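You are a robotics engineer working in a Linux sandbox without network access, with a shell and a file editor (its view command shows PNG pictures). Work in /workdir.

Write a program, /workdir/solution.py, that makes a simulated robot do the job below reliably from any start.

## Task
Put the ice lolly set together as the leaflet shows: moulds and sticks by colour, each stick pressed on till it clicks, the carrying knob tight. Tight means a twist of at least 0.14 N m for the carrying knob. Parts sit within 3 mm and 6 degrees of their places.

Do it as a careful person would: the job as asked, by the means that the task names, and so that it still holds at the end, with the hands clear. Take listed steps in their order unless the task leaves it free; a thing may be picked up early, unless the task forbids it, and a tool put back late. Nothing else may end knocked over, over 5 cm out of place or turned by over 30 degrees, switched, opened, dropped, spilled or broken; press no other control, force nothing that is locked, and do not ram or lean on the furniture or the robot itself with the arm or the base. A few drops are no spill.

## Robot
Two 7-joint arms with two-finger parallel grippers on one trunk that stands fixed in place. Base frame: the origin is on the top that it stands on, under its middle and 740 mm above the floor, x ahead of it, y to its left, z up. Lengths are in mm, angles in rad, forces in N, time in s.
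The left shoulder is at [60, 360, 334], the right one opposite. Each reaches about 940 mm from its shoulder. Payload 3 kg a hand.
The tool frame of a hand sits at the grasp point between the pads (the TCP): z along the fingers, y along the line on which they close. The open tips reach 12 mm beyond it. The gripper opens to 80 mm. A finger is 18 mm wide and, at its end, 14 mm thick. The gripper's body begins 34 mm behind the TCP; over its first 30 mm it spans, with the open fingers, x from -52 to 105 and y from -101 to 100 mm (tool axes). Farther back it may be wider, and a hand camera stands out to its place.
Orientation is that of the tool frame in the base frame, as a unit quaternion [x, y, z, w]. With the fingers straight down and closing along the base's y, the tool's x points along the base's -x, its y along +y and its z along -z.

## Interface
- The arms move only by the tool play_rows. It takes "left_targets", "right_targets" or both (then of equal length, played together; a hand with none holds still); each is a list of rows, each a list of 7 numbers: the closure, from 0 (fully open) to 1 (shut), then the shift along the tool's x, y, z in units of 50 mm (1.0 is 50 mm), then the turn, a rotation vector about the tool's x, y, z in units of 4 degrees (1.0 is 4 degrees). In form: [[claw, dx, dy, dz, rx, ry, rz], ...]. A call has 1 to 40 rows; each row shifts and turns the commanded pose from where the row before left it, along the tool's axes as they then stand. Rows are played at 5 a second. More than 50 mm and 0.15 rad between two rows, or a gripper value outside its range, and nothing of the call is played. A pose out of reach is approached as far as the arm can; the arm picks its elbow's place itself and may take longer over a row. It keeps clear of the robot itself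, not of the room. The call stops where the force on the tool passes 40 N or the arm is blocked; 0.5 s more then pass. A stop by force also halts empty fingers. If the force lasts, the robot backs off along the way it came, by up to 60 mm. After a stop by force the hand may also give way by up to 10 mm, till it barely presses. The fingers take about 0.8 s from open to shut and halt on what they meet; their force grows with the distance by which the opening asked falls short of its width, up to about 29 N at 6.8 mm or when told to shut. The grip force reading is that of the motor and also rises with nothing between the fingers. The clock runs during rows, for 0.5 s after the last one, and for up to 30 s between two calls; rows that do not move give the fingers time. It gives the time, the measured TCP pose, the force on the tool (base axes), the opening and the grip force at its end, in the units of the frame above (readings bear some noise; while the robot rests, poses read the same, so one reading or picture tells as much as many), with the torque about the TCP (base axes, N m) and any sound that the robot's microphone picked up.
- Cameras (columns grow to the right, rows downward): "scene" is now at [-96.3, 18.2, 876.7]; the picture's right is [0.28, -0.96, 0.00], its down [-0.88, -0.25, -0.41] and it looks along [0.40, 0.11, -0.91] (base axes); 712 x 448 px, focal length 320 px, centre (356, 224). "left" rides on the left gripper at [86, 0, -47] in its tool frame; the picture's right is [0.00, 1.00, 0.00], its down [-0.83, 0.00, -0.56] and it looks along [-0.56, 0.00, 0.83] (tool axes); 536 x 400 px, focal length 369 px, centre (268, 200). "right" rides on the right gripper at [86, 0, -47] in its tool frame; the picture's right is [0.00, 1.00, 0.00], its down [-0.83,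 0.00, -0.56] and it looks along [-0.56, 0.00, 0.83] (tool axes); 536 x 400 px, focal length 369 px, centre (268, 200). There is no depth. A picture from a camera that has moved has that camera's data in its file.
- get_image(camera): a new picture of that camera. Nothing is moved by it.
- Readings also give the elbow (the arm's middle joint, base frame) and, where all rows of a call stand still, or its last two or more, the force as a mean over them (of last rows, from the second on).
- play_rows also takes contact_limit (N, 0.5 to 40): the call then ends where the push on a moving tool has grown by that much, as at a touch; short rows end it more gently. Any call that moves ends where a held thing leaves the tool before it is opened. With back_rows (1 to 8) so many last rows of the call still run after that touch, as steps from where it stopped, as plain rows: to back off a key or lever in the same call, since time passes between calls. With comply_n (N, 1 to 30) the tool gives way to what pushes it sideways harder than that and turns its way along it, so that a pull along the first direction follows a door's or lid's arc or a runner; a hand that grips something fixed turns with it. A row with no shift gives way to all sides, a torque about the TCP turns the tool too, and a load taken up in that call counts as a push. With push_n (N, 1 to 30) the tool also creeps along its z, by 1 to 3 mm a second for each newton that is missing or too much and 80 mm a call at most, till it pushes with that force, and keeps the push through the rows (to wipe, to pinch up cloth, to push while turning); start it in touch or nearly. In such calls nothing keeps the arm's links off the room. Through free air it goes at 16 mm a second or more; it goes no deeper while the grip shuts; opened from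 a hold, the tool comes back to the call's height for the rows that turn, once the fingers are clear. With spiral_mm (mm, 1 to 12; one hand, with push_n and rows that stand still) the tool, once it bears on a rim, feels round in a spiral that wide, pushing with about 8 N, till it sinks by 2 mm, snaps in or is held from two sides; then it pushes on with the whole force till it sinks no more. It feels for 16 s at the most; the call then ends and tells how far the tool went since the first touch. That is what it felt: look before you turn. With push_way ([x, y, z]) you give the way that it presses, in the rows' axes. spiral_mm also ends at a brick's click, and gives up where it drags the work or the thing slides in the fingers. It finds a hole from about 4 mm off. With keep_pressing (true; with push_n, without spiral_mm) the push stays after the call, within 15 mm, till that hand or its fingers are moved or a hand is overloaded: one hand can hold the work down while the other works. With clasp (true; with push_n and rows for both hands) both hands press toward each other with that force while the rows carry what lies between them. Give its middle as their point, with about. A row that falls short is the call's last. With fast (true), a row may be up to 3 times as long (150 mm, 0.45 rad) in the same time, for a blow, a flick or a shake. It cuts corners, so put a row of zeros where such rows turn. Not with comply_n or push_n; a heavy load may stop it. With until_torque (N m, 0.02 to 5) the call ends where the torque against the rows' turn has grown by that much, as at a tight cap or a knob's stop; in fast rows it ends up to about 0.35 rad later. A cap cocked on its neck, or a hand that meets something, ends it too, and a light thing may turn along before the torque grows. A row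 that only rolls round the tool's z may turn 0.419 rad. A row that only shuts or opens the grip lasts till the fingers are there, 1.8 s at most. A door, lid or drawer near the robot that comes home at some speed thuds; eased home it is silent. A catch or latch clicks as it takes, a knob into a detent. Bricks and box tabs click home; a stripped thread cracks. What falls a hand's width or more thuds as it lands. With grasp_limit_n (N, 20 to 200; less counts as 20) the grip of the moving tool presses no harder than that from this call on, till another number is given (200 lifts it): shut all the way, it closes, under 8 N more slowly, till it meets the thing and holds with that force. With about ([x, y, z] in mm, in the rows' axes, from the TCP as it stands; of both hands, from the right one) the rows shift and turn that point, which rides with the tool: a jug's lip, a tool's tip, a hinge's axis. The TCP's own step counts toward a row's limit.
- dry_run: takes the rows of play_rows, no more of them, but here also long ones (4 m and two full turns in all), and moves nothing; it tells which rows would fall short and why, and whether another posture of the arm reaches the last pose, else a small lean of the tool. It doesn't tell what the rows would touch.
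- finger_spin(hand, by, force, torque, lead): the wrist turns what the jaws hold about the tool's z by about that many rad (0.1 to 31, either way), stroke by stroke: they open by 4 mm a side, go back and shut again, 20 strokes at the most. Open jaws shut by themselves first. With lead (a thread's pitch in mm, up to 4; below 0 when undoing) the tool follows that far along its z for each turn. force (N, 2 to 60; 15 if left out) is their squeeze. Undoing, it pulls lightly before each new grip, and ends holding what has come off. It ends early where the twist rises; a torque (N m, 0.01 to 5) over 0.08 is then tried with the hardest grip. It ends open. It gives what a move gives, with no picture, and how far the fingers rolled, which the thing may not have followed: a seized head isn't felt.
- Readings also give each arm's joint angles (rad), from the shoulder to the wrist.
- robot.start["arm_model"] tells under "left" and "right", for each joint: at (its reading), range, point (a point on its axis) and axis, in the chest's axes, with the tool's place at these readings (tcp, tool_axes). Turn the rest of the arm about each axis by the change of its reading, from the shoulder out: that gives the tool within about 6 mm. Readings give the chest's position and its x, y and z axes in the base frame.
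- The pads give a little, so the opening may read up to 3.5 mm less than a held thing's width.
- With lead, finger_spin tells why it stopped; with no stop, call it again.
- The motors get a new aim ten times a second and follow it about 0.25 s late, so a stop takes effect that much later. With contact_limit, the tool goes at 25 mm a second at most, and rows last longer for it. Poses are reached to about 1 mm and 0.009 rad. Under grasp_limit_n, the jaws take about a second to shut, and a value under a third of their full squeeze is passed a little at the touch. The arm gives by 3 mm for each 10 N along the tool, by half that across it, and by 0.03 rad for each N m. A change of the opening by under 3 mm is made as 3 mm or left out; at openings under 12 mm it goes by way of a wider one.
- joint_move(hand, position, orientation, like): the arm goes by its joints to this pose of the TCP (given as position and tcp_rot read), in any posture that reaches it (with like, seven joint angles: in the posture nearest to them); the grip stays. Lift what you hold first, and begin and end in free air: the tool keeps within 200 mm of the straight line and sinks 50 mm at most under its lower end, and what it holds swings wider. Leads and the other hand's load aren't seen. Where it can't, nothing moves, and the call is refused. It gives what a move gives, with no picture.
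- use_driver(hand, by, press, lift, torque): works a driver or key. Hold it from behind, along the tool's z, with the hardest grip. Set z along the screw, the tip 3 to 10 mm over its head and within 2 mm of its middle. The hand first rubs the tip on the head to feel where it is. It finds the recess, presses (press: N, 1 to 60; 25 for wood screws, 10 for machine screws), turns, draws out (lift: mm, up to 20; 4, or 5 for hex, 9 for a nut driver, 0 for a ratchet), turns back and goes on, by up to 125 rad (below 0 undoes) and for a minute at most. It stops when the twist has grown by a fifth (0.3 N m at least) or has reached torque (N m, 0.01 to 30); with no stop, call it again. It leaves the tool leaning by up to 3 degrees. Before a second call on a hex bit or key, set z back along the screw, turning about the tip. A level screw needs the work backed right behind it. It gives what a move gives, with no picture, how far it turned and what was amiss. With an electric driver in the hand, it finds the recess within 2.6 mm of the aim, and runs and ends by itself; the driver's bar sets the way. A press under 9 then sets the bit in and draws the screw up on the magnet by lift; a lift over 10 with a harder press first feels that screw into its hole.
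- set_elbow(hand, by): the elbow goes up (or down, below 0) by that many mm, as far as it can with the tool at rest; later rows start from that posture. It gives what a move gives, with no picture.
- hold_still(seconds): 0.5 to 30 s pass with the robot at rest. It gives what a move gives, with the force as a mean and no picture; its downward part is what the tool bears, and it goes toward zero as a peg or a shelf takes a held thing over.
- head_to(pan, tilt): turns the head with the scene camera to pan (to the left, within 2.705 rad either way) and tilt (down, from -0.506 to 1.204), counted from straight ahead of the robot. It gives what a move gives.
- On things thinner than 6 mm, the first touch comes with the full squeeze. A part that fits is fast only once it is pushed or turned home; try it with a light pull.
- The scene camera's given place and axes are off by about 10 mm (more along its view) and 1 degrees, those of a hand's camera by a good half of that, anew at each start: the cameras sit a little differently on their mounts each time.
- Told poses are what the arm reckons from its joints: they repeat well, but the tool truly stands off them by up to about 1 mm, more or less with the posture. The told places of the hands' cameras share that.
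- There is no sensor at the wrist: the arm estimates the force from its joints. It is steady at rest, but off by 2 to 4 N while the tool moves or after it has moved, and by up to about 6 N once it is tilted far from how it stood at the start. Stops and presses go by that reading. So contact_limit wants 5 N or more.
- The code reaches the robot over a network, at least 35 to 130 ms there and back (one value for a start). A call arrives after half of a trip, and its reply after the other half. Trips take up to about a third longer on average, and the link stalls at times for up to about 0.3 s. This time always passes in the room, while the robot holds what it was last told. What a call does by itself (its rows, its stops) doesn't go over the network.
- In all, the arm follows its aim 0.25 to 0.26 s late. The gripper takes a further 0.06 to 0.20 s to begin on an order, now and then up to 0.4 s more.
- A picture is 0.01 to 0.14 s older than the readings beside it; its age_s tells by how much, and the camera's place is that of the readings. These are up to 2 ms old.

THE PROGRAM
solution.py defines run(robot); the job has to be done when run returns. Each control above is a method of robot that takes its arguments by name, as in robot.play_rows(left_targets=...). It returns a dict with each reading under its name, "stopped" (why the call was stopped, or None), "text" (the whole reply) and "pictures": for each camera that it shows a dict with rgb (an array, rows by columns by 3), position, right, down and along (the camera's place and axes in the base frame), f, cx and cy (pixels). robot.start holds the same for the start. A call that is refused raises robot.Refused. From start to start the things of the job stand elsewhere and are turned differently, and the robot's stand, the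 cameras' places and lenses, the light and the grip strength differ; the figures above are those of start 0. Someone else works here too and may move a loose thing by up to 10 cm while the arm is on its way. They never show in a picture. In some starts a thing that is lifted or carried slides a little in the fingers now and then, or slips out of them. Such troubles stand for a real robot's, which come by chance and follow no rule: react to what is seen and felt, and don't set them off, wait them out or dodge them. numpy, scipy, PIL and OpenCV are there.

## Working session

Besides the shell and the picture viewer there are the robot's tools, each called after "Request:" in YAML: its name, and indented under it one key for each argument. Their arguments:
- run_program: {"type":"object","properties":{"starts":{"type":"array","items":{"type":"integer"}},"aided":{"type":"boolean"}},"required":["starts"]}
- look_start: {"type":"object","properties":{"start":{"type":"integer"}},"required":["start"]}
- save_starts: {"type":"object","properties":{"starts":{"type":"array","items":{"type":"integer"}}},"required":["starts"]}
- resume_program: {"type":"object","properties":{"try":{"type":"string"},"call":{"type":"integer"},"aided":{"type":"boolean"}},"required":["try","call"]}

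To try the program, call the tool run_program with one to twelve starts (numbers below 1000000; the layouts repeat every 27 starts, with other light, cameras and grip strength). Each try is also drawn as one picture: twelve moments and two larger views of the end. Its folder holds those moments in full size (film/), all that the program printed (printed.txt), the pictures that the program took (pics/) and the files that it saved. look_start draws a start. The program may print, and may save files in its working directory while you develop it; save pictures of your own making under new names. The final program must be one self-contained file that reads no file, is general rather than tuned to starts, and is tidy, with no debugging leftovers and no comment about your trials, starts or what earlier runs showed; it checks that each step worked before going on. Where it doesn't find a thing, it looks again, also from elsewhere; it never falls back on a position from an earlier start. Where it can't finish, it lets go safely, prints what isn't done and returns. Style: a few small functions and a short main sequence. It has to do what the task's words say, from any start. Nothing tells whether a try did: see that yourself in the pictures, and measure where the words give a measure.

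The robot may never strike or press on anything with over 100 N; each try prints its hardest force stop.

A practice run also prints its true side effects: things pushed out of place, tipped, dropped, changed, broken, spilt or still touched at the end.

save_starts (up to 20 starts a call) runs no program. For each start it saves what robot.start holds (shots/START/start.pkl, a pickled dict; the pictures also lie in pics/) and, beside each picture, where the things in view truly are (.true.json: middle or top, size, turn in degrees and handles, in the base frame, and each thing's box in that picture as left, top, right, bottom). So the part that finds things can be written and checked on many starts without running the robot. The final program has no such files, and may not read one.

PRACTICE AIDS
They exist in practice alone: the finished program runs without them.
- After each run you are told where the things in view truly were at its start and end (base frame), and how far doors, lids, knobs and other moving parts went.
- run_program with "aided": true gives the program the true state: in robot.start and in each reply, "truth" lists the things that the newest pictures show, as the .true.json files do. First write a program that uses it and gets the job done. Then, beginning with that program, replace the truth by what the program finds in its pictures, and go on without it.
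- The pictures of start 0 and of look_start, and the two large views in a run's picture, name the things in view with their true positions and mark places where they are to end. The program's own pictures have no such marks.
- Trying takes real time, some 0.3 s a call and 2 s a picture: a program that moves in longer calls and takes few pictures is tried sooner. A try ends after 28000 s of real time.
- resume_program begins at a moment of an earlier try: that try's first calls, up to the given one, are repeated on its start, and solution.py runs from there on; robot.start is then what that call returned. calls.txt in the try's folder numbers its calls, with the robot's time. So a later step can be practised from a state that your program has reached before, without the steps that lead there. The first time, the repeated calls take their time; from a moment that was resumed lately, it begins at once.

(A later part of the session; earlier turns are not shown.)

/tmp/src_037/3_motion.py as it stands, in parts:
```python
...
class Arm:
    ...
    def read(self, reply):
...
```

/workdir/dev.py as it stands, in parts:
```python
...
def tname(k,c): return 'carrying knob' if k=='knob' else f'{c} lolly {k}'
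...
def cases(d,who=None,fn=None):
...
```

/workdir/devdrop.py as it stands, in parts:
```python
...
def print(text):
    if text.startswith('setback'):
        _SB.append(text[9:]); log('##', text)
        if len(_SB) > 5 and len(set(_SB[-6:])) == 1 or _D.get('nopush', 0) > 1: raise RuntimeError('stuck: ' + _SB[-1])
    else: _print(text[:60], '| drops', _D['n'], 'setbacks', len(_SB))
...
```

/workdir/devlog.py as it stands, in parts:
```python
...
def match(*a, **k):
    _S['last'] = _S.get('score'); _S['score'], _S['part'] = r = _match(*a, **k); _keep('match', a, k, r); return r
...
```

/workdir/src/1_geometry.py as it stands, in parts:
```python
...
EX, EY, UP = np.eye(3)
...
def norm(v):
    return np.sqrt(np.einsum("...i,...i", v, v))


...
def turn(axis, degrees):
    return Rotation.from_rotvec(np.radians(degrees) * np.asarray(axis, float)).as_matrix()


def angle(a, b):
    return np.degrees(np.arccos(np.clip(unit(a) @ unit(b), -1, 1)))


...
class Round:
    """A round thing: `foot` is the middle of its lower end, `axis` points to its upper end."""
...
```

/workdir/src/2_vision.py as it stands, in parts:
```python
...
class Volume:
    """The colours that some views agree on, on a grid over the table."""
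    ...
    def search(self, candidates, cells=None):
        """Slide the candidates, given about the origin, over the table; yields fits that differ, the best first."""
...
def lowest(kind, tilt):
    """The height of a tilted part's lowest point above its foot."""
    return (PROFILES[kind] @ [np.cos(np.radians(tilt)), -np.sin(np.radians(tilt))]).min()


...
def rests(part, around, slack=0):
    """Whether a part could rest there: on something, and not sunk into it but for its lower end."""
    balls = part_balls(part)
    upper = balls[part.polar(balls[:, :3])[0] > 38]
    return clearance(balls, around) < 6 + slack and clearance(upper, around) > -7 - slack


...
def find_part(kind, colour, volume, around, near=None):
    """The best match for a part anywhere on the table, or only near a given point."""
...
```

```bash
cd /workdir; cat dev.py; cat /tmp/reg.py | head -40; grep -n "FLOORS" src/*.py; sed -n 1,260p src/1_geometry.py
```

```text
import json,glob,cv2,pickle,time,sys,numpy as np
np.set_printoptions(linewidth=200,precision=2,suppress=True)
for f in ('1_geometry','2_vision'): exec(compile(open(f'/workdir/src/{f}.py').read(),f,'exec'))
def draw(v,pts,sc=2,col=(255,255,0),im=None):
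    if im is None: im=cv2.resize(np.clip(v.tone[:,:,::-1],0,255).astype(np.uint8),None,fx=sc,fy=sc,interpolation=cv2.INTER_CUBIC)
    for p in pts:
        if np.abs(p).max()<5000: cv2.circle(im,tuple(np.round(((p+.5)*sc-.5)*8).astype(int).tolist()),8,col,-1,cv2.LINE_AA,3)
    return im
def show(v,things,around=(),sc=2,im=None,col=(255,255,0)):
    pts=[np.zeros((0,2))]
    for t in things:
        P=np.vstack([p.outline(v.eye)[0] for p in t.pieces()]);pts.append(v.pixels(P[v.shows(P,t.pieces()+[a for a in around if a is not t])]))
    return draw(v,np.vstack(pts),sc,col,im)
def cut(v,im,c,half=60,sc=2,out=300):
    p=(v.pixels(c)+.5)*sc;k=half*v.focus/max((c-v.eye)@v.axes[2],50)*sc
    M=np.array([[2*k/out,0,p[0]-k],[0,2*k/out,p[1]-k]]);return cv2.warpAffine(im,M,(out,out),flags=cv2.WARP_INVERSE_MAP|cv2.INTER_LINEAR)
def sheet(ims,cols,f='/workdir/v/a.png'):
    ims=list(ims)
    while len(ims)%cols: ims.append(ims[0]*0)
    cv2.imwrite(f,np.vstack([np.hstack(ims[i:i+cols]) for i in range(0,len(ims),cols)]))
def dataset(d):
    D=pickle.load(open(f'/workdir/runs/{d}/data.pkl','rb'));cams={'left':Camera(),'right':Camera()};V=[]
    for p in D['pics']:
        if p['cam']=='scene': continue
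        v=View(p,cams[p['cam']],carried(hand_balls(p['gap'])[:120],p['tcp'],p['rot']));v.tag,v.cam,v.pic=p['tag'],p['cam'],p;V.append(v)
    return V,D['truth']
SETS=['014_start%d'%s for s in (0,38,45,22,53,15)]
def calibrated(d):
    V,T=dataset(d);t=T['ice lolly stand'];S={}
    for cam in('left','right'):
        s=Stand(np.array(t['centre'])*[1,1,0.],t['yaw'])
        S[cam],q=refine(s,[v for v in V if v.cam==cam and v.tag in('stand','survey')],[6,6,0,0,0,4],camera_spread=[5,5,5,.6,.6,.6],reaches=(24,8,4,3))
    for v in V: v.settle()
    return V,T,S
def tname(k,c): return 'carrying knob' if k=='knob' else f'{c} lolly {k}'
ALL=[(k,c) for k in('mould','stick') for c in SOCKET_ORDER]+[('knob','grey')]
def tblocks(T):
    B=[]
    for n,k in(('mould holder',)*2,('stick holder',)*2,('ice lolly set leaflet','leaflet')):
        if n in T: B.append(Block(k,np.array(T[n]['centre'])*[1,1,0.],T[n]['yaw']+90))
    return B
def residuals(piece,v,around,acc):
    P,W=piece.outline(v.eye);m=v.shows(P,around)
    if m.sum()<3: return
    P,W=P[m],W[m];px=v.pixels(P);n=unit(v.pixels(P+.1*W)-px)@[[0,1],[-1,0]]
    h,r=piece.polar(P);rad=unit(P-piece.foot-h[:,None]*piece.axis)
    jh=((v.pixels(P+.1*piece.axis)-px)*n).sum(1)*10;jr=((v.pixels(P+.1*rad)-px)*n).sum(1)*10
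    o,c=v.edges_across(px,n,4);c=c*np.exp(-.5*(o/2.)**2);k=c.argmax(1);i=np.arange(len(k))
    for a in i:
        rim=abs(W[a]@piece.axis)<1e-6
        key=(piece.kind,'rim',round(h[a],1),round(r[a],1)) if rim else (piece.kind,'side',*PROFILES[piece.kind][np.searchsorted(PROFILES[piece.kind][:,0],h[a])-1])
        acc.setdefault(key,[]).append((jh[a],jr[a],o[a,k[a]],c[a,k[a]]))
def report(acc):
    for key in sorted(acc):
        a=np.array(acc[key]);w=a[:,3].copy()
        if len(a)<20: continue
        for _ in range(6):
            J=a[:,:2];x=np.linalg.solve((J.T*w)@J+np.diag([3 if key[1]=='rim' else 1e6,3]),J.T@(w*a[:,2]));e=a[:,2]-J@x;w=a[:,3]/(1+(e/.8)**2)
        print(key[0],key[1],float(key[2]),float(key[3]),'n',len(a),'clar %.2f'%a[:,3].mean(),'dh,dr',x,'mad %.2f'%np.median(abs(e)))
def blocks(W,around):
    vol=Volume(W,8);found=[]
    for k in BLOCKS:
        r=vol.search([Block(k,np.zeros(3),y) for y in (range(-20,21,5) if k=='leaflet' else range(-90,90,6))],count=1)
        found.append(refine(r[0][1],[w for w in W if w.tag=='survey'],[6,6,0,0,0,3],around+found,reaches=(12,4))[0])
    return found
def picture(f):
    j=json.load(open(f[:-4]+'.json'));j['rgb']=cv2.imread(f)[:,:,::-1].copy();return j
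def cases(d,who=None,fn=None):
    d=glob.glob(f'/workdir/runs/{d}*')[0];P=[f for f in sorted(glob.glob(d+'/pics/*.png'),key=lambda f:int(f.split('/')[-1].split('_')[0])) if '/000_' not in f]
    def un(x):
        if isinstance(x,tuple) and len(x) and isinstance(x[0],str):
            if x[0]=='View':
                v=View(picture(P[x[1]]),Camera(x[2].copy(),x[3],True),x[4].astype(float));v.file=P[x[1]];return v
            if x[0] in('Round','Stand','Block'): return globals()[x[0]](**x[1])
        if isinstance(x,list): return [un(y) for y in x]
        return x
    for c in pickle.load(open(d+'/cases.pkl','rb')):
        if (who is None or c['who'] in who) and (fn is None or c['fn']==fn):
            yield dict(c,a=un(c['a']),k={a:un(b) for a,b in c['k'].items()},r=un(c['r']))
exec(open('/workdir/dev.py').read())
# regression of find_parts on stored surveys: compare with the truth seen at the part's next see_again
for d in sys.argv[1:]:
    raw=pickle.load(open(glob.glob(f'/workdir/runs/{d}/cases.pkl')[0],'rb'))
    SA=[c for c in cases(d,['see_again'],'match')]
    for S in cases(d,['take_stock'],'refine'):
        nxt=[c for c in SA if c['n']>S['n']]
        if not nxt: continue
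        around=nxt[0]['a'][2];k=max(i for i,t in enumerate(around) if t.kind=='pin')
        stand=S['r'][0];fixed=stand.pieces()+[t for t in around[:k+1] if t.kind in BLOCKS or t.kind=='pin']
        wanted=[k for k in ALL if k not in stand.fitted]
        t=time.time();F=find_parts(wanted,S['a'][1],fixed,.3);out=[]
        for key in wanted:
            c=next((c for c in nxt if c['a'][0].key==key),None);T=c and c['truth'].get(tname(*key))
            if key not in F: out.append(f'MISSING {key}')
            elif T:
                sc,p=F[key];e=norm(p.middle-T['centre']);dt=angle(p.axis,UP)-T['tilt']
                if e>7 or abs(dt)>12 or sc<.34: out.append(f'{p.name} sc {sc:.2f} err {e:.0f} tilt {angle(p.axis,UP):.0f}/{T["tilt"]}')
        print(d,S['n'],f'{time.time()-t:.0f}s',out,flush=True)
src/1_geometry.py:78:FLOORS = (0, BLOCKS["mould holder"][2], BLOCKS["stick holder"][2])
src/2_vision.py:266:            for floor in (0, 4, 8, 16) if tilt < 20 else (8, *FLOORS):
src/4_table.py:154:    error = min((part.foot[2] + lowest(part.kind, tilt) - floor for floor in FLOORS), key=abs)
"""Assemble the ice lolly set: six moulds, six sticks and the carrying knob, in the leaflet's order.

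Lengths are in mm and, unless a name says otherwise, in the robot's base frame.
"""
from collections import Counter
from dataclasses import dataclass, field, replace
from functools import cache
from itertools import islice, product

import cv2
import numpy as np
from scipy.ndimage import gaussian_filter
from scipy.spatial.distance import cdist
from scipy.spatial.transform import Rotation

# ---------------------------------------------------------------- geometry

EX, EY, UP = np.eye(3)
DOWN = np.diag([-1.0, 1.0, -1.0])


def norm(v):
    return np.sqrt(np.einsum("...i,...i", v, v))


def unit(v):
    return v / np.maximum(norm(v), 1e-9)[..., None]


def turn(axis, degrees):
    return Rotation.from_rotvec(np.radians(degrees) * np.asarray(axis, float)).as_matrix()


def angle(a, b):
    return np.degrees(np.arccos(np.clip(unit(a) @ unit(b), -1, 1)))


def frame(axis, toward=EX):
    """Axes (as columns) with z along `axis` and x as near to `toward` as may be."""
    y = np.cross(axis, toward)
    y = unit(y if norm(y) > 1e-6 else np.cross(axis, toward + [0.3, 0.5, 0.7]))
    return np.stack([np.cross(y, axis), y, axis], 1)


def outside(*excess):
    """Signed distance to a box, given by how much a point exceeds it along each axis."""
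    return np.sqrt((np.maximum(excess, 0) ** 2).sum(0)) + np.minimum(np.max(excess, 0), 0)


# Outlines of the round things as (height, radius), from their lower end up.
PROFILES = {
    "mould": [(0, 10.7), (1.2, 12), (25.5, 12), (29.5, 15), (48, 15), (52, 18), (73.4, 18), (73.5, 19),
              (75, 19)],
    "stick": [(-0.3, 1.8), (1, 3), (35.4, 3), (35.5, 13), (41.4, 14.8), (41.5, 21.9), (46.7, 22.6),
              (46.8, 8.2), (53, 7), (65, 7.8), (73, 7.3), (75.7, 5.3)],
    "knob": [(0.2, 8.4), (0.8, 8.9), (17, 8.9), (25, 7), (56.5, 7), (64.8, 18.4), (80, 18.5), (82, 16.2)],
    "socket": [(13.5, 18.6), (17, 16.5), (35, 16.6)],
    "plate": [(0, 86.6), (10, 86.4), (12, 85)],
    "post": [(12.8, 15.5), (19, 10.8), (50.4, 10.8), (50.5, 3.9), (64, 3.9)],
    "pin": [(0, 3.5), (30, 3.5)],
}
PROFILES = {kind: np.array(rows, float) for kind, rows in PROFILES.items()}
# Rings (height, radius) that show on their upper faces.
RINGS = {"mould": [(75, 16)], "socket": [(34, 12.3)], "stick": [(46.7, 20.5)]}
# The same things as stacks of cylinders (from, to, radius), for keeping clear of them.
DRUMS = {
    "mould": [(0, 28, 12), (28, 50, 15), (50, 75, 18.6)],
    "stick": [(0, 36, 3), (36, 42, 14.5), (41.5, 46.5, 22.5), (46, 76, 7.7)],
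    "knob": [(0, 62, 8.6), (61, 82, 19)],
    "socket": [(12, 35, 17)],
    "plate": [(0, 12, 87)],
    "post": [(12, 50, 11), (50, 64, 4)],
    "pin": [(0, 30, 3.5)],
}
BLOCKS = {"mould holder": (210, 210, 16), "stick holder": (150, 210, 44), "leaflet": (193, 420, 265),
          "counter": (500, 1000, 450)}
LEAFLET_LEAN = 148  # how far the card's top edge stands behind its bottom edge
FLOORS = (0, BLOCKS["mould holder"][2], BLOCKS["stick holder"][2])
SOCKET_ORDER = ("yellow", "green", "blue", "purple", "white", "red")
SOCKET_CIRCLE = 62
SEAT_HEIGHT = {"mould": 12.3, "stick": 45.3, "knob": 50}


def cylindric(height, radius, bearing):
    return np.stack(np.broadcast_arrays(radius * np.cos(bearing), radius * np.sin(bearing), height), -1)


def flanks(profile):
    """Height, radius and slope at places all along a profile's sides."""
    rows = []
    for low, high in zip(profile, profile[1:]):
        count = int((high - low)[0] / 2.4)
        rows += [(*(low + (high - low) * (i + 0.5) / count), (high - low)[1] / (high - low)[0])
                 for i in range(count)]
    return np.array(rows).T


def rims(kind):
    """A profile's outer corners as (height, radius, normals of the two faces, whether it is sharp)."""
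    profile = np.vstack([PROFILES[kind][0] * [1, 0], PROFILES[kind], PROFILES[kind][-1] * [1, 0]])
    normals = unit(np.diff(profile, axis=0)) @ [[0, 1], [-1, 0]]
    found = [(*ring, np.array([[1.0, 0], [1, 0]]), True) for ring in RINGS.get(kind, ())]
    for corner, before, after in zip(profile[1:], normals, normals[1:]):
        if before[1] * after[0] - before[0] * after[1] > 0.2:
            found.append((*corner, np.array([before, after]), before @ after < 0.5))
    return found


FLANKS = {kind: flanks(profile) for kind, profile in PROFILES.items()}
RIMS = {kind: rims(kind) for kind in PROFILES}


@dataclass(eq=False)
class Round:
    """A round thing: `foot` is the middle of its lower end, `axis` points to its upper end."""
    kind: str
    colour: str
    foot: np.ndarray
    axis: np.ndarray = field(default_factory=UP.copy)

    @property
    def key(self):
        return self.kind, self.colour

    @property
    def name(self):
        return "carrying knob" if self.kind == "knob" else f"{self.colour} {self.kind}"

    @property
    def middle(self):
        return self.at((PROFILES[self.kind][0, 0] + PROFILES[self.kind][-1, 0]) / 2)

    @property
    def span(self):
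        return 87 if self.kind == "plate" else 23 + 40 * norm(self.axis[:2])

    @property
    def top(self):
        return self.middle[2] + 48

    def pieces(self):
        return [self]

    def at(self, height):
        return self.foot + height * self.axis

    def moved(self, rotation, shift):
        return replace(self, foot=rotation @ self.foot + shift, axis=rotation @ self.axis)

    def polar(self, points):
        offset = points - self.foot
        height = offset @ self.axis
        return height, np.sqrt(np.maximum(norm(offset) ** 2 - height ** 2, 0))

    def contains(self, points):
        height, radius = self.polar(points)
        return radius < np.interp(height, *PROFILES[self.kind].T, left=0, right=0) - 0.2

    def outline(self, eye):
        """Points on the edges that it may show to an eye, with the edges' directions."""
        axes = frame(self.axis, eye - self.foot)
        away, _, above = (eye - self.foot) @ axes
        height, radius, slope = FLANKS[self.kind]
        cosine = (radius + slope * (above - height)) / max(away, 1e-6)
        grazed = np.tile(abs(cosine) < 0.98, 2)
        bearing = np.arccos(np.clip(cosine, -1, 1))
        bearing, (height, radius, slope) = np.append(bearing, -bearing), np.tile(FLANKS[self.kind], 2)
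        points = [cylindric(height, radius, bearing)[grazed]]
        ways = [cylindric(np.ones_like(slope), slope, bearing)[grazed]]
        for height, radius, normals, sharp in RIMS[self.kind]:
            bearing = np.linspace(0, 2 * np.pi, int(np.clip(radius * 2.4, 8, 60)), endpoint=False)
            facing = np.stack([np.full_like(bearing, above - height), away * np.cos(bearing) - radius], 1)
            faces_seen = (facing @ normals.T > 0).sum(1)
            bearing = bearing[(faces_seen == 1) | (faces_seen == 2) & sharp]
            points.append(cylindric(height, radius, bearing))
            ways.append(cylindric(0, 1, bearing + np.pi / 2))
        return self.foot + np.vstack(points) @ axes.T, np.vstack(ways) @ axes.T

    def patches(self):
        """(colour, points, weight): where its colour is to be seen, and where not."""
        profile = PROFILES[self.kind]
        heights = np.linspace(profile[0, 0] + 3, profile[-1, 0] - 3, 54)
        if self.axis[2] < -0.9:
            heights = np.resize(heights[[0, -1]], 54)  # stood on its head, it shows mainly its two ends
        if self.kind == "stick":
            heights[::3] = 44
        if self.kind == "mould" and self.axis[2] > 0.8 and self.foot[2] < 30:
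            heights[:] = 74  # seen from above, its glossy side mirrors the table
        radii, bearings = np.interp(heights, *profile.T), np.arange(54) * 2.4
        inner = cylindric(heights, np.maximum(radii - 3, 0), bearings)
        outer = cylindric(heights.mean() + 1.2 * (heights - heights.mean()), radii + 8, bearings)
        return [(self.colour, self.foot + points @ frame(self.axis).T, weight)
                for points, weight in ((inner, 1), (outer, -0.6))]

    def distance(self, points):
        height, radius = self.polar(points)
        return np.min([outside(np.maximum(low - height, height - high), radius - size)
                       for low, high, size in DRUMS[self.kind]], 0)


class Standing:
    """Something that stands flat on the table, with its `foot` there and turned by `yaw` degrees."""

    @property
    def middle(self):
        return self.foot

    def moved(self, rotation, shift):
        return replace(self, foot=rotation @ self.foot + shift,
                       yaw=self.yaw + np.degrees(np.arctan2(rotation[1, 0], rotation[0, 0])))


@dataclass(eq=False)
class Block(Standing):
    """A holder, the counter with all that is on it, or the leaflet, which is a wedge that leans back."""
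    kind: str
    foot: np.ndarray
    yaw: float = 0.0

    @property
    def span(self):
        return np.hypot(*BLOCKS[self.kind][:2]) / 2

    @property
    def top(self):
        return BLOCKS[self.kind][2]

    def pieces(self):
        return [self]

    def face(self, across):
        """Points of the upper face, given from -1 to 1 along its two sides."""
        length, width, height = BLOCKS[self.kind]
        u, v = np.asarray(across, float).T
        x, z = u * length / 2, np.full_like(u, height)
        if self.kind == "leaflet":
            x, z = LEAFLET_LEAN * (u + 1) / 2 - length / 2, height * (u + 1) / 2
        return self.foot + np.stack([x, v * width / 2, z], 1) @ turn(UP, self.yaw).T

    def outline(self, eye):
        steps = np.linspace(-0.95, 0.95, 24)
        across = np.array([pair for end, step in product((-1, 1), steps) for pair in ((end, step), (step, end))])
        points = self.face(across)
        return points, unit(self.face(across + (abs(across) < 1) * 0.01) - points)

    def patches(self):
        steps = np.linspace(-1, 1, 14)
        border = np.array([pair for end, step in product((-1, 1), steps) for pair in ((end, step), (step, end))])
        margin = 24 / np.array(BLOCKS[self.kind][:2])
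        inner, outer = self.face(border * (1 - margin)), self.face(border * (1 + margin))
        colour = "white" if self.kind == "leaflet" else "wood"
        return [(colour, inner[inner[:, 2] < 90], 1), (colour, outer[outer[:, 2] < 90], -1)]

    def contains(self, points):
        return self.distance(points) < (-6 if self.kind == "leaflet" else -0.2)

    def distance(self, points):
        size = np.array(BLOCKS[self.kind], float)
        local = (points - self.foot) @ turn(UP, self.yaw) - UP * size[2] / 2
        box = outside(*np.moveaxis(abs(local) - size / 2, -1, 0))
```

```bash
cd /workdir; nproc; cat > /tmp/insp.py <<'E'
exec(open('/workdir/dev.py').read())
from multiprocessing import Pool
def job(d):
    out=[]
    for c in cases(d,['inspect'],'match'):
        known,V,around=c['a'][:3];T=c['truth'].get(tname(*known.key))
        if not T: continue
        sc,p=c['r']
        s=f"{d} {c['n']} {known.name} true {np.array(T['centre'])} tilt {T['tilt']} | first {sc:.2f} e{norm(p.middle-T['centre']):.0f}"
        if sc<.5:
            leaf=next(t for t in around if t.kind=='leaflet');t=time.time()
            sc2,p2=find_part(*known.key,Volume(V,4,leaf),around,known.middle)
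            s+=f" | local {sc2:.2f}"+(f" e{norm(p2.middle-T['centre']):.0f} tilt {angle(p2.axis,UP):.0f}" if p2 else '')+f' {time.time()-t:.0f}s'
            out.append(s)
    return out
D=[d.split('/')[-1] for d in sorted(glob.glob('/workdir/runs/038_*')+glob.glob('/workdir/runs/040_*'))]
with Pool(4) as P:
    for o in P.imap(job,D):
        for s in o: print(s,flush=True)
E
OMP_NUM_THREADS=1 python /tmp/insp.py
```

```text
2
038_start33 666 carrying knob true [439.  11.  15.] tilt 81 | first 0.40 e2 | local 0.40 e2 tilt 81 3s
038_start33 709 carrying knob true [439.  11.  15.] tilt 81 | first 0.42 e2 | local 0.42 e2 tilt 81 3s
038_start33 752 carrying knob true [439.  11.  15.] tilt 81 | first 0.40 e1 | local 0.40 e2 tilt 81 3s
038_start33 795 carrying knob true [439.  11.  15.] tilt 81 | first 0.39 e1 | local 0.39 e1 tilt 81 3s
038_start33 838 carrying knob true [439.  11.  15.] tilt 81 | first 0.40 e2 | local 0.40 e2 tilt 81 4s
038_start33 881 carrying knob true [439.  11.  15.] tilt 81 | first 0.40 e1 | local 0.40 e2 tilt 81 4s
038_start33 924 carrying knob true [439.  11.  15.] tilt 81 | first 0.41 e1 | local 0.41 e1 tilt 81 2s
038_start33 967 carrying knob true [439.  11.  15.] tilt 81 | first 0.41 e2 | local 0.41 e2 tilt 81 4s
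038_start33 1010 carrying knob true [439.  11.  15.] tilt 81 | first 0.41 e1 | local 0.41 e1 tilt 81 4s
038_start33 1053 carrying knob true [439.  11.  15.] tilt 81 | first 0.40 e2 | local 0.40 e2 tilt 81 4s
038_start33 1096 carrying knob true [439.  11.  15.] tilt 81 | first 0.41 e1 | local 0.41 e1 tilt 81 2s
038_start33 1139 carrying knob true [439.  11.  15.] tilt 81 | first 0.39 e2 | local 0.39 e2 tilt 81 3s
038_start33 1182 carrying knob true [439.  11.  15.] tilt 81 | first 0.40 e1 | local 0.40 e2 tilt 81 3s
038_start33 1225 carrying knob true [439.  11.  15.] tilt 81 | first 0.41 e1 | local 0.41 e1 tilt 81 3s
038_start33 1268 carrying knob true [439.  11.  15.] tilt 81 | first 0.41 e2 | local 0.41 e2 tilt 81 1s
038_start33 1311 carrying knob true [439.  11.  15.] tilt 81 | first 0.36 e1 | local 0.36 e1 tilt 81 1s
038_start33 1354 carrying knob true [439.  11.  15.] tilt 81 | first 0.40 e1 | local 0.40 e1 tilt 81 1s
038_start33 1397 carrying knob true [439.  11.  15.] tilt 81 | first 0.38 e1 | local 0.38 e1 tilt 81 1s
038_start33 1440 carrying knob true [439.  11.  15.] tilt 81 | first 0.41 e1 | local 0.41 e1 tilt 81 2s
038_start33 1483 carrying knob true [439.  11.  15.] tilt 81 | first 0.40 e2 | local 0.40 e2 tilt 81 3s
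038_start33 1526 carrying knob true [439.  11.  15.] tilt 81 | first 0.39 e2 | local 0.40 e2 tilt 81 1s
038_start33 1569 carrying knob true [439.  11.  15.] tilt 81 | first 0.41 e1 | local 0.41 e1 tilt 81 1s
038_start33 1612 carrying knob true [439.  11.  15.] tilt 81 | first 0.38 e2 | local 0.38 e2 tilt 81 1s
038_start33 1655 carrying knob true [439.  11.  15.] tilt 81 | first 0.40 e2 | local 0.40 e2 tilt 81 1s
038_start33 1698 carrying knob true [439.  11.  15.] tilt 81 | first 0.40 e2 | local 0.40 e2 tilt 81 1s
038_start33 1741 carrying knob true [439.  11.  15.] tilt 81 | first 0.41 e1 | local 0.41 e1 tilt 81 1s
038_start33 1784 carrying knob true [439.  11.  15.] tilt 81 | first 0.39 e2 | local 0.39 e2 tilt 81 1s
038_start33 1827 carrying knob true [439.  11.  15.] tilt 81 | first 0.41 e2 | local 0.41 e2 tilt 81 1s
038_start33 1870 carrying knob true [439.  11.  15.] tilt 81 | first 0.40 e2 | local 0.39 e2 tilt 81 1s
038_start33 1913 carrying knob true [439.  11.  15.] tilt 81 | first 0.41 e2 | local 0.41 e2 tilt 81 1s
038_start33 1956 carrying knob true [439.  11.  15.] tilt 81 | first 0.40 e2 | local 0.40 e2 tilt 81 1s
038_start33 1999 carrying knob true [439.  11.  15.] tilt 81 | first 0.42 e2 | local 0.42 e2 tilt 81 1s
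038_start33 2042 carrying knob true [439.  11.  15.] tilt 81 | first 0.39 e2 | local 0.39 e2 tilt 81 1s
038_start33 2085 carrying knob true [439.  11.  15.] tilt 81 | first 0.41 e2 | local 0.41 e2 tilt 81 1s
038_start48 302 yellow mould true [231. 338.  32.] tilt 77 | first 0.48 e0 | local 0.48 e1 tilt 76 3s
038_start48 338 yellow mould true [231. 338.  32.] tilt 77 | first 0.47 e0 | local 0.46 e0 tilt 76 4s
038_start48 374 yellow mould true [231. 338.  32.] tilt 77 | first 0.49 e1 | local 0.49 e1 tilt 76 2s
038_start48 410 yellow mould true [231. 338.  32.] tilt 77 | first 0.48 e1 | local 0.48 e1 tilt 76 4s
038_start48 446 yellow mould true [231. 338.  32.] tilt 77 | first 0.49 e1 | local 0.49 e1 tilt 76 5s
038_start48 482 yellow mould true [231. 338.  32.] tilt 77 | first 0.49 e1 | local 0.49 e1 tilt 76 5s
038_start48 518 yellow mould true [231. 338.  32.] tilt 77 | first 0.49 e0 | local 0.49 e1 tilt 76 3s
038_start48 555 yellow mould true [231. 338.  32.] tilt 77 | first 0.46 e1 | local 0.47 e1 tilt 78 3s
038_start48 588 yellow mould true [231. 338.  32.] tilt 77 | first 0.47 e0 | local 0.47 e0 tilt 76 4s
038_start48 624 yellow mould true [231. 338.  32.] tilt 77 | first 0.45 e1 | local 0.46 e1 tilt 76 2s
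038_start48 660 yellow mould true [231. 338.  32.] tilt 77 | first 0.49 e1 | local 0.48 e1 tilt 76 3s
038_start48 732 yellow mould true [231. 338.  32.] tilt 77 | first 0.49 e1 | local 0.49 e1 tilt 76 3s
038_start48 768 yellow mould true [231. 338.  32.] tilt 77 | first 0.46 e1 | local 0.46 e1 tilt 76 3s
038_start48 804 yellow mould true [231. 338.  32.] tilt 77 | first 0.48 e0 | local 0.49 e0 tilt 76 3s
038_start48 840 yellow mould true [231. 338.  32.] tilt 77 | first 0.47 e0 | local 0.47 e0 tilt 76 3s
038_start48 876 yellow mould true [231. 338.  32.] tilt 77 | first 0.49 e1 | local 0.49 e1 tilt 76 3s
038_start48 912 yellow mould true [231. 338.  32.] tilt 77 | first 0.48 e1 | local 0.48 e1 tilt 76 2s
038_start48 949 yellow mould true [231. 338.  32.] tilt 77 | first 0.47 e1 | local 0.47 e1 tilt 78 2s
038_start48 982 yellow mould true [231. 338.  32.] tilt 77 | first 0.47 e1 | local 0.47 e1 tilt 76 2s
038_start48 1019 yellow mould true [231. 338.  32.] tilt 77 | first 0.42 e2 | local 0.42 e2 tilt 78 2s
038_start48 1052 yellow mould true [231. 338.  32.] tilt 77 | first 0.47 e0 | local 0.47 e0 tilt 76 1s
038_start48 1124 yellow mould true [231. 338.  32.] tilt 77 | first 0.50 e1 | local 0.50 e1 tilt 76 2s
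038_start48 1196 yellow mould true [231. 338.  32.] tilt 77 | first 0.49 e1 | local 0.49 e1 tilt 76 2s
038_start48 1233 yellow mould true [231. 338.  32.] tilt 77 | first 0.46 e1 | local 0.46 e1 tilt 77 2s
038_start48 1266 yellow mould true [231. 338.  32.] tilt 77 | first 0.49 e1 | local 0.49 e1 tilt 76 2s
038_start48 1302 yellow mould true [231. 338.  32.] tilt 77 | first 0.46 e1 | local 0.47 e1 tilt 76 1s
038_start48 1338 yellow mould true [231. 338.  32.] tilt 77 | first 0.47 e1 | local 0.48 e1 tilt 76 2s
038_start48 1375 yellow mould true [231. 338.  32.] tilt 77 | first 0.45 e1 | local 0.31 e2 tilt 84 1s
038_start48 1408 yellow mould true [231. 338.  32.] tilt 77 | first 0.49 e1 | local 0.49 e1 tilt 76 2s
038_start48 1444 yellow mould true [231. 338.  32.] tilt 77 | first 0.48 e1 | local 0.48 e1 tilt 76 2s
038_start48 1516 yellow mould true [231. 338.  32.] tilt 77 | first 0.47 e0 | local 0.48 e0 tilt 76 1s
038_start48 1552 yellow mould true [231. 338.  32.] tilt 77 | first 0.49 e1 | local 0.49 e1 tilt 76 2s
038_start50 1452 carrying knob true [379.  82.  53.] tilt 1 | first 0.16 e23 | local 0.47 e1 tilt 1 3s
040_start28 618 purple stick true [502. -90.  18.] tilt 65 | first 0.50 e1 | local 0.47 e0 tilt 63 3s
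040_start28 832 carrying knob true [342.  25.  27.] tilt 81 | first 0.22 e37 | local 0.23 e31 tilt 14 4s
040_start28 897 carrying knob true [342.  25.  27.] tilt 81 | first 0.23 e37 | local 0.56 e2 tilt 81 3s
040_start33 167 purple mould true [356.  26.  70.] tilt 9 | first 0.21 e17 | local 0.35 e19 tilt 30 4s
040_start33 207 purple mould true [356.  26.  70.] tilt 9 | first 0.25 e19 | local 0.32 e19 tilt 31 2s
040_start33 250 purple mould true [356.  26.  70.] tilt 9 | first 0.22 e16 | local 0.30 e18 tilt 32 2s
040_start33 290 purple mould true [356.  26.  70.] tilt 9 | first 0.23 e18 | local 0.31 e18 tilt 31 2s
040_start33 332 purple mould true [356.  26.  70.] tilt 9 | first 0.19 e23 | local 0.31 e18 tilt 32 3s
040_start36 409 white mould true [229.  52.  49.] tilt 33 | first 0.18 e10 | local 0.39 e2 tilt 32 4s
040_start36 455 white mould true [232.  31.  41.] tilt 57 | first 0.22 e41 | local 0.21 e30 tilt 127 4s
040_start36 492 white mould true [232.  31.  41.] tilt 57 | first 0.20 e40 | local 0.13 e45 tilt 53 3s
040_start36 614 white mould true [232.  31.  41.] tilt 57 | first 0.19 e40 | local 0.21 e30 tilt 127 3s
040_start36 651 white mould true [232.  31.  41.] tilt 57 | first 0.21 e40 | local 0.15 e40 tilt 177 4s
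040_start36 688 white mould true [232.  31.  41.] tilt 57 | first 0.21 e40 | local 0.20 e31 tilt 126 4s
040_start36 725 white mould true [232.  31.  41.] tilt 57 | first 0.20 e41 | local 0.17 e40 tilt 178 4s
040_start36 762 white mould true [232.  31.  41.] tilt 57 | first 0.21 e41 | local 0.13 e45 tilt 53 4s
040_start38 402 green stick true [197. 225.  24.] tilt 119 | first 0.00 e78 | local 0.33 e3 tilt 125 5s
040_start45 154 yellow mould true [205. 392.  16.] tilt 83 | first 0.25 e5 | local 0.64 e3 tilt 83 3s
040_start45 504 green stick true [ 275. -484.   24.] tilt 119 | first 0.22 e7 | local 0.62 e2 tilt 119 1s
040_start45 812 carrying knob true [302.  -3.  27.] tilt 82 | first 0.39 e2 | local 0.19 e22 tilt 29 2s
040_start45 854 carrying knob true [302.  -3.  27.] tilt 82 | first 0.44 e3 | local 0.18 e38 tilt 1 4s
040_start48 99 blue mould true [291. 240.  37.] tilt 52 | first 0.21 e10 | local 0.51 e1 tilt 52 4s
040_start48 301 blue mould true [384. -67.  16.] tilt 83 | first 0.46 e3 | local 0.45 e3 tilt 83 3s
040_start48 566 white mould true [150. 259.  23.] tilt 98 | first 0.49 e2 | local 0.49 e2 tilt 98 2s
040_start48 603 white mould true [141. 266.  16.] tilt 83 | first 0.43 e2 | local 0.44 e6 tilt 89 3s
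040_start48 641 white mould true [141. 266.  16.] tilt 83 | first 0.48 e3 | local 0.48 e6 tilt 88 3s
040_start48 677 white mould true [126. 258.  16.] tilt 83 | first 0.44 e3 | local 0.16 e74 tilt 10 2s
040_start48 720 white mould true [147. 281.  16.] tilt 83 | first 0.46 e5 | local 0.19 e307 tilt 133 1s
040_start48 752 white mould true [147. 281.  16.] tilt 83 | first 0.44 e4 | local 0.47 e5 tilt 80 1s
```

```bash
cd /workdir; cat > /tmp/insp2.py <<'E'
exec(open('/workdir/dev.py').read())
from multiprocessing import Pool
def anyhow(kind, colour, tilts):
    candidates = []
    for tilt in tilts:
        for bearing in np.linspace(0, 360, max(1, round(18 * np.sin(np.radians(tilt)))), endpoint=False):
            axis = turn(UP, bearing) @ turn(EY, tilt) @ UP
            for floor in range(0,48,8):
                candidates.append(Round(kind, colour, UP * (floor - lowest(kind, tilt)) - axis * [38, 38, 0], axis))
    return candidates
def local(kind,colour,volume,around,near,T):
    cells=np.flatnonzero(norm((volume.points[:,:,0]-near)[...,:2])<70)
    res=[]
    for tilts in ((0,),(15,30),(45,60),(75,90),(105,120),(150,180)):
        guesses=(g for _,g in volume.search(anyhow(kind,colour,tilts),cells) if rests(g,around,7))
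        for i,g in enumerate(islice(guesses,14)):
            sc,p=match(g,volume.views,around,(4,4,4,9,9,9),(20,7,3))
            if rests(p,around): res.append((round(sc,2),tilts[0],i,round(norm(p.middle-T['centre'])),round(angle(p.axis,UP))))
    return sorted(res)[::-1][:4]
def job(a):
    d,ns=a;out=[]
    for c in cases(d,['inspect'],'match'):
        if c['n'] not in ns: continue
        known,V,around=c['a'][:3];T=c['truth'].get(tname(*known.key))
        leaf=next(t for t in around if t.kind=='leaflet');t=time.time()
        r=local(*known.key,Volume(V,4,leaf),around,known.middle,T)
        out.append(f"{d} {c['n']} {known.name} tilt {T['tilt']} | {[tuple(map(float,x)) for x in r]} {time.time()-t:.0f}s")
    return out
D=[('040_start28',(832,897)),('040_start33',(167,207,250)),('040_start36',(409,455,492,614,651)),('040_start45',(812,854)),('040_start48',(99,677,720))]
with Pool(2) as P:
    for o in P.imap(job,D):
        for s in o: print(s,flush=True)
E
OMP_NUM_THREADS=1 python /tmp/insp2.py
```

```text
040_start28 832 carrying knob tilt 81 | [(0.56, 75.0, 0.0, 2.0, 81.0), (0.53, 45.0, 6.0, 2.0, 80.0), (0.33, 105.0, 13.0, 23.0, 88.0), (0.25, 0.0, 13.0, 51.0, 9.0)] 5s
040_start28 897 carrying knob tilt 81 | [(0.56, 75.0, 0.0, 2.0, 81.0), (0.56, 45.0, 1.0, 2.0, 81.0), (0.27, 75.0, 10.0, 42.0, 81.0), (0.27, 45.0, 5.0, 25.0, 45.0)] 5s
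040_start33 167 purple mould tilt 9 | [(0.6, 0.0, 1.0, 2.0, 9.0), (0.59, 15.0, 1.0, 2.0, 9.0), (0.32, 15.0, 4.0, 19.0, 31.0), (0.28, 45.0, 7.0, 18.0, 27.0)] 5s
040_start33 207 purple mould tilt 9 | [(0.57, 15.0, 1.0, 2.0, 8.0), (0.57, 0.0, 1.0, 2.0, 8.0), (0.31, 45.0, 9.0, 31.0, 57.0), (0.3, 15.0, 4.0, 18.0, 31.0)] 5s
040_start33 250 purple mould tilt 9 | [(0.59, 0.0, 1.0, 2.0, 9.0), (0.58, 15.0, 1.0, 2.0, 9.0), (0.32, 15.0, 4.0, 19.0, 32.0), (0.29, 45.0, 10.0, 30.0, 57.0)] 5s
040_start36 409 white mould tilt 33 | [(0.51, 15.0, 5.0, 2.0, 33.0), (0.4, 15.0, 3.0, 2.0, 32.0), (0.22, 75.0, 0.0, 52.0, 93.0), (0.22, 0.0, 1.0, 12.0, 18.0)] 5s
040_start36 455 white mould tilt 57 | [(0.19, 150.0, 6.0, 49.0, 168.0), (0.19, 15.0, 6.0, 46.0, 26.0), (0.19, 0.0, 4.0, 39.0, 4.0), (0.18, 150.0, 11.0, 53.0, 177.0)] 5s
040_start36 492 white mould tilt 57 | [(0.24, 15.0, 5.0, 25.0, 35.0), (0.21, 15.0, 0.0, 40.0, 19.0), (0.19, 45.0, 4.0, 33.0, 39.0), (0.18, 105.0, 4.0, 31.0, 127.0)] 5s
040_start36 614 white mould tilt 57 | [(0.2, 75.0, 13.0, 45.0, 92.0), (0.19, 45.0, 2.0, 32.0, 35.0), (0.19, 0.0, 4.0, 37.0, 4.0), (0.18, 105.0, 3.0, 40.0, 127.0)] 5s
040_start36 651 white mould tilt 57 | [(0.22, 105.0, 2.0, 27.0, 122.0), (0.2, 150.0, 8.0, 49.0, 160.0), (0.2, 45.0, 3.0, 33.0, 38.0), (0.2, 15.0, 1.0, 20.0, 44.0)] 5s
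040_start45 812 carrying knob tilt 82 | [(0.21, 75.0, 9.0, 18.0, 67.0), (0.19, 105.0, 2.0, 37.0, 116.0), (0.19, 45.0, 3.0, 46.0, 44.0), (0.18, 105.0, 3.0, 45.0, 127.0)] 5s
040_start45 854 carrying knob tilt 82 | [(0.26, 150.0, 10.0, 35.0, 146.0), (0.26, 105.0, 7.0, 23.0, 125.0), (0.26, 75.0, 13.0, 20.0, 73.0), (0.19, 75.0, 6.0, 31.0, 59.0)] 5s
040_start48 99 blue mould tilt 52 | [(0.51, 45.0, 0.0, 1.0, 52.0), (0.36, 15.0, 0.0, 1.0, 49.0), (0.35, 75.0, 0.0, 4.0, 52.0), (0.25, 75.0, 4.0, 13.0, 82.0)] 5s
040_start48 677 white mould tilt 83 | [(0.4, 75.0, 4.0, 5.0, 87.0), (0.21, 75.0, 7.0, 8.0, 70.0), (0.19, 45.0, 7.0, 72.0, 55.0), (0.17, 105.0, 1.0, 43.0, 130.0)] 2s
040_start48 720 white mould tilt 83 | [(0.45, 75.0, 6.0, 6.0, 79.0), (0.2, 105.0, 9.0, 43.0, 120.0), (0.18, 105.0, 5.0, 30.0, 134.0), (0.18, 15.0, 13.0, 59.0, 41.0)] 3s
```

```bash
cd /workdir; for r in 032 036 037; do for d in runs/${r}_start*; do grep -H '!!' $d/log.txt | sed 's#runs/##; s#/log.txt##' | cut -c1-130; done; done | awk '{k=$1; $2=""; $3=""; print}' | uniq -c | head -70
```

```text
      1 032_start0:[   !! start_part the blue mould slipped out of the fingers
      1 032_start0:[   !! see_stand the stand is not where it was
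      1 032_start0:[158   put_in the yellow mould slipped out of the fingers
      1 032_start0:[364   see_again the red stick is not where it was
      1 032_start2:[325   put_in the carrying knob did not go in
      1 032_start2:[365   put_in the carrying knob did not go in
      1 032_start2:[402   start_part the carrying knob was laid down to be taken anew
      1 032_start21:[318   put_in the right arm found no way
      1 032_start5:[281   see_again the carrying knob is not where it was
      1 032_start6:[   !! start_part the blue mould slipped out of the fingers
      1 032_start6:[122   put_in the green mould slipped out of the fingers
      1 036_start19:[205   start_part the green stick slipped out of the fingers
      1 036_start20:[304   hand_over the hands find no way to pass the carrying knob
      1 036_start20:[336   hand_over the hands find no way to pass the carrying knob
      1 036_start20:[374   start_part the carrying knob was laid down to be taken anew
      1 037_start57:[   !! start_part the green mould slipped out of the fingers
      1 037_start57:[130   see_stand the stand is not where it was
      1 037_start63:[   !! see_stand the stand is not where it was
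      1 037_start63:[   !! start_part the green mould slipped out of the fingers
      1 037_start63:[166   start_part the purple mould slipped out of the fingers
      1 037_start63:[201   see_again the purple mould is not where it was
      1 037_start63:[237   see_again the purple mould is not where it was
      1 037_start63:[273   see_again the purple mould is not where it was
      1 037_start63:[309   see_again the purple mould is not where it was
      1 037_start63:[345   see_again the purple mould is not where it was
      1 037_start63:[381   see_again the purple mould is not where it was
      1 037_start63:[417   see_again the purple mould is not where it was
      1 037_start63:[453   see_again the purple mould is not where it was
      1 037_start63:[731   start_part the carrying knob slipped out of the fingers
      1 037_start65:[191   start_part the blue stick slipped out of the fingers
      1 037_start65:[420   start_part the carrying knob slipped out of the fingers
      1 037_start65:[451   see_again the carrying knob is not where it was
      1 037_start65:[490   see_again the carrying knob is not where it was
      1 037_start65:[529   see_again the carrying knob is not where it was
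      1 037_start65:[568   see_again the carrying knob is not where it was
      1 037_start65:[625   advance the carrying knob is nowhere to be seen
      1 037_start65:[678   advance the carrying knob is nowhere to be seen
      1 037_start65:[731   advance the carrying knob is nowhere to be seen
      1 037_start65:[763   see_again the carrying knob is not where it was
      1 037_start65:[802   see_again the carrying knob is not where it was
      1 037_start65:[835   see_again the carrying knob is not where it was
      1 037_start65:[893   advance the carrying knob is nowhere to be seen
      1 037_start65:[928   see_again the carrying knob is not where it was
      1 037_start65:[985   advance the carrying knob is nowhere to be seen
      1 037_start65:[1020   see_again the carrying knob is not where it was
      1 037_start72:[   !! start_part the blue mould slipped out of the fingers
      1 037_start72:[181   put_in the white mould slipped out of the fingers
      1 037_start72:[460   start_part the carrying knob slipped out of the fingers
      1 037_start80:[161   start_part the red mould slipped out of the fingers
```

```bash
cd /workdir; cat stucklib.py; cat /tmp/s3.py | head -40; sed -n 260,445p src/1_geometry.py
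```

```text
exec(open('/workdir/dev.py').read())
for f in ('3_motion','4_table','5_job'): exec(compile(open(f'/workdir/src/{f}.py').read(),f,'exec'))
class Rb: start=pickle.load(open('/workdir/shots/20/start.pkl','rb'))
def scene(part,around):
    tb=Table();arms=L,R=Arm(Rb,'left',tb),Arm(Rb,'right',tb);L.other,R.other=R,L
    L.posture=PARKED;R.posture=PARKED
    get=lambda k:next(t for t in around if t.kind==k)
    tb.leaflet,tb.counter=get('leaflet'),get('counter');i=around.index(tb.leaflet)
    y=next(t for t in around if t.kind=='socket').foot-get('plate').foot
    tb.stand=Stand(get('plate').foot,np.degrees(np.arctan2(y[1],y[0])),tuple(t.key for t in around[8:i]))
    tb.holders=[t for t in around if t.kind in('mould holder','stick holder','pin')]
    tb.loose={t.key:t for t in around[i:] if t.kind in SEAT_HEIGHT};tb.loose[part.key]=part
    return arms,tb
def stuck(f='/workdir/stuck.pkl'):
    un=lambda x:globals()[x[0]](**x[1])
    for d,(p,A) in pickle.load(open(f,'rb')).items():
        p=grounded(un(p));yield d,p,*scene(p,[un(t) for t in A])
exec(open('/workdir/stucklib.py').read())
for d,p,arms,tb in list(stuck(*sys.argv[2:]))[int(sys.argv[1])::2]:
    t=time.time();W=ways_out(p,tb);r=None
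    for i,(b,s) in enumerate(W):
        r=plan_push(arms,p,s,tb.random)
        if r: break
    print(d,'push',len(W),r and (i,b,round(norm(s)),r[0].side,r[1].axes[:,2],round(r[1].cost,1)),f'{time.time()-t:.0f}s',flush=True)
        box = outside(*np.moveaxis(abs(local) - size / 2, -1, 0))
        if self.kind != "leaflet":
            return box
        return np.maximum(box, (local + size / 2) @ unit(np.array([-size[2], 0, LEAFLET_LEAN]))) - 4


@dataclass(eq=False)
class Stand(Standing):
    """The stand with the (kind, colour) of all that is on it."""
    foot: np.ndarray
    yaw: float = 0.0
    fitted: tuple = ()

    def socket(self, colour):
        if colour not in SOCKET_ORDER:
            return self.foot
        bearing = np.radians(self.yaw + 60 * SOCKET_ORDER.index(colour))
        return self.foot + SOCKET_CIRCLE * np.array([np.cos(bearing), np.sin(bearing), 0])

    def seat(self, kind, colour):
        return Round(kind, colour, self.socket(colour) + UP * SEAT_HEIGHT[kind])

    def patches(self):
        bearings = np.arange(8) * np.pi / 4
        return [(colour, self.socket(colour) + cylindric(87 if ("mould", colour) in self.fitted else 32, 15, bearings),
                 0.2) for colour in SOCKET_ORDER if colour != "white"]

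    def pieces(self):
        return ([Round("plate", "white", self.foot), Round("post", "grey", self.foot)]
                + [Round("socket", colour, self.socket(colour)) for colour in SOCKET_ORDER]
                + [self.seat(*part) for part in self.fitted])


# ---------------------------------------------------------------- the arm's shape and joints

LOW = np.array([-2.862, -1.728, -2.862, 0.105, -2.862, -0.576, -3.648])
HIGH = np.array([2.862, 1.728, 2.862, 3.037, 2.862, 3.124, 2.077])
MIRROR = {"left": np.array([-1, 1, -1, 1, -1, 1, -1]), "right": np.ones(7)}
SHOULDER = {"left": np.array([60.0, 360, 334]), "right": np.array([60.0, -360, 334])}
UPPER_ARM, FOREARM, HAND = np.array([[82.5, 0, 316], [-82.5, 0, 384], [-88, 0, 207]])
CAMERA = np.array([86.0, 0, -47])


def joint(axis, radians):
    """Rotation matrices about a base axis (0, 1 or 2) for an array of angles."""
    i, j = (axis + 1) % 3, (axis + 2) % 3
    matrix = np.zeros(np.shape(radians) + (3, 3))
    matrix[..., axis, axis] = 1
    matrix[..., i, i] = matrix[..., j, j] = np.cos(radians)
    matrix[..., j, i] = np.sin(radians)
    matrix[..., i, j] = -np.sin(radians)
    return matrix


def forward(side, posture):
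    """Tool position, tool axes and balls (x, y, z, radius) that cover the arm's links."""
    q = np.asarray(posture) * MIRROR[side]
    base = joint(2, q[..., 0])
    upper = base @ joint(1, q[..., 1]) @ joint(2, q[..., 2])
    lower = upper @ joint(1, q[..., 3])
    twisted = lower @ joint(2, q[..., 4])
    hand = twisted @ joint(1, q[..., 5])
    elbow = SHOULDER[side] + upper @ UPPER_ARM
    wrist = elbow + lower @ FOREARM
    links = [(SHOULDER[side], base, [(0, -65, 0, 65), (0, 65, 0, 65)]),
             (SHOULDER[side], upper, [(0, 0, 120, 65), (0, 0, 220, 62)]),
             (elbow, lower, [(0, -50, 0, 62), (0, 50, 0, 62), (-82, 0, 100, 62), (-82, 0, 170, 58)]),
             (wrist, twisted, [(0, 45, -150, 48), (0, 80, -75, 40), (0, 65, 0, 58), (0, -10, 0, 55)]),
             (wrist, hand, [(-88, 0, -35, 50), (-88, 0, 25, 50)])]
    balls = []
    for origin, axes, local in links:
        for *centre, radius in local:
            place = origin + axes @ np.array(centre, float)
            balls.append(np.concatenate([place, np.full(place.shape[:-1] + (1,), radius)], -1))
    return wrist + hand @ HAND, hand @ joint(2, q[..., 6]), np.stack(balls, -2)


def postures(side, position, axes, count=90):
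    """All postures that put the tool at this pose, for `count` settings of the last joint."""
    roll = np.linspace(LOW[6], HIGH[6], count) * MIRROR[side][6]
    hand = axes @ joint(2, -roll)
    span = position - hand @ HAND - SHOULDER[side]
    a, b = norm(UPPER_ARM), norm(FOREARM)
    with np.errstate(invalid="ignore"):
        bend = (np.arccos(((span ** 2).sum(1) - a * a - b * b) / (2 * a * b))
                + np.arcsin(UPPER_ARM[0] / a) - np.arcsin(FOREARM[0] / b))
        in_forearm = UPPER_ARM @ joint(1, bend) + FOREARM
        in_hand = np.einsum("nji,nj->ni", hand, span)
        spread = np.arccos(in_forearm[:, 2] / np.hypot(in_hand[:, 0], in_hand[:, 2]))
    found = []
    for way in (1, -1):
        nod = (np.arctan2(-in_hand[:, 0], in_hand[:, 2]) + way * spread + 1) % (2 * np.pi) - 1
        seen = np.einsum("nij,nj->ni", joint(1, nod), in_hand) * np.sign(in_forearm[:, :1])
        twist = -np.arctan2(seen[:, 1], seen[:, 0])
        upper = hand @ joint(1, -nod) @ joint(2, -twist) @ joint(1, -bend)
        for lean in (1, -1):
            found.append(np.stack([np.arctan2(lean * upper[:, 1, 2], lean * upper[:, 0, 2]),
                                   lean * np.arccos(np.clip(upper[:, 2, 2], -1, 1)),
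                                   np.arctan2(lean * upper[:, 2, 1], -lean * upper[:, 2, 0]),
                                   bend, twist, nod, roll], 1))
    found = np.vstack(found)
    swivel, lean, twist = found[:, :3].T
    # With the upper arm about upright, the first and the third joint turn about one axis; the first is to do it.
    upright = (abs(lean) < 0.25) & (abs(lean * np.sin(twist)) < 0.02)
    in_plane = np.stack([(swivel + twist + np.pi) % (2 * np.pi) - np.pi, lean * np.cos(twist), 0 * twist], 1)
    found[upright, :3] = in_plane[upright]
    found *= MIRROR[side]
    return found[((found >= LOW) & (found <= HIGH)).all(1)]


def strain(posture):
    """How awkward a posture is: near the joints' ends, or far from elbow up and wrist straight."""
    play = np.minimum(posture - LOW, HIGH - posture)
    return ((np.maximum(0.4 - play, 0) ** 2).sum(-1) * 25 + 0.5 * posture[..., 2] ** 2
            + 0.15 * posture[..., 4] ** 2 + 0.1 * posture[..., 0] ** 2
            + 3 * np.maximum(0.9 - posture[..., 3], 0))


def finger_balls(gap):
    """Balls (x, y, z, radius) in the tool frame that cover the fingers at this opening."""
    finger = [(x, y, z, 3) for x, y, z in product((-6.5, 0, 6.5), (3, 7.5, 12), (9, 4, -1, -6))]
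    finger += [(x, y + slant, z, 4) for x, y, (z, slant)
               in product((-6.5, 0, 6.5), (5, 12), ((-12, 2), (-18, 5), (-24, 8), (-31, 10)))]
    return np.array([(x, way * (gap / 2 + y), z, r) for way in (1, -1) for x, y, z, r in finger])


@cache
def hand_balls(gap):
    """The same for the whole hand, with its camera."""
    balls = [(x, y, -44, 10) for x, y in product((-11, 0, 11), np.linspace(-92, 92, 21))]
    balls += [(x, y, z, 16) for x, y, z in product((-15, 15), np.linspace(-87, 87, 10), (-68, -97))]
    balls += [(-41, y, z, 14) for y, z in product((-8, 8), (-58, -75))]
    balls += [(91, 0, -57, 26), (62, 0, -73, 12), (45, 0, -84, 12), (0, 0, -140, 47),
              (0, 68, -135, 26), (0, -68, -135, 26)]
    return np.vstack([finger_balls(gap), balls])


def part_balls(part):
    """Balls that cover a round part."""
    rim = frame(part.axis)[:, :2] @ [np.cos(np.arange(10) * np.pi / 5), np.sin(np.arange(10) * np.pi / 5)]
    balls = []
    for low, high, radius in DRUMS[part.kind]:
        size = min(radius, (high - low) / 2, 8)
        for height in np.linspace(low + size, high - size, 1 + int((high - low) / size / 1.5)):
            spokes = rim.T * (radius - size) if radius > size + 1 else np.zeros((1, 3))
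            balls += [(*(part.at(height) + spoke), size) for spoke in spokes]
    return np.array(balls)


def carried(balls, position, axes):
    """Balls given in a tool frame, in the base frame (for one pose or an array of poses)."""
    centres = np.asarray(position)[..., None, :] + balls[:, :3] @ np.swapaxes(axes, -1, -2)
    return np.concatenate([centres, np.broadcast_to(balls[:, 3:], centres.shape[:-1] + (1,))], -1)


def room(balls, thing):
    """The least distance from the balls to one thing."""
    return (thing.distance(balls[..., :3]) - balls[..., 3]).min(-1)


def clearance(balls, things):
    """The least distance from the balls to the table and these things, told up to 40."""
    centres, radii = balls[..., :3].reshape(-1, 3), balls[..., 3].ravel()
    gaps = np.minimum(centres[:, 2] - radii, 40)
    lowest = centres[:, 2] - radii - 40
    for thing in things:
        near = np.flatnonzero(lowest < thing.top)
        near = near[norm(centres[near, :2] - thing.middle[:2]) < thing.span + radii[near] + 40]
        if len(near):
            gaps[near] = np.minimum(gaps[near], thing.distance(centres[near]) - radii[near])
    return gaps.reshape(balls.shape[:-1]).min(-1)


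def separation(balls, others):
    """The least distance between two sets of balls."""
    apart = (cdist(balls[..., :3].reshape(-1, 3), others[:, :3]) - others[:, 3]).min(1)
    return (apart.reshape(balls.shape[:-1]) - balls[..., 3]).min(-1)


# Balls that cover the mast with its foot, and the two arm bases.
TRUNK = np.array([(0, 0, 25, 58), (25, 0, 80, 56)] + [(0, 0, z, 34) for z in range(130, 900, 35)]
                 + [(60, y, z, 100) for y in (-360, 360) for z in (0, 55, 110)]
                 + [(60, y, z, 70) for y in (-360, 360) for z in (190, 240, 290, 334)], float)
```

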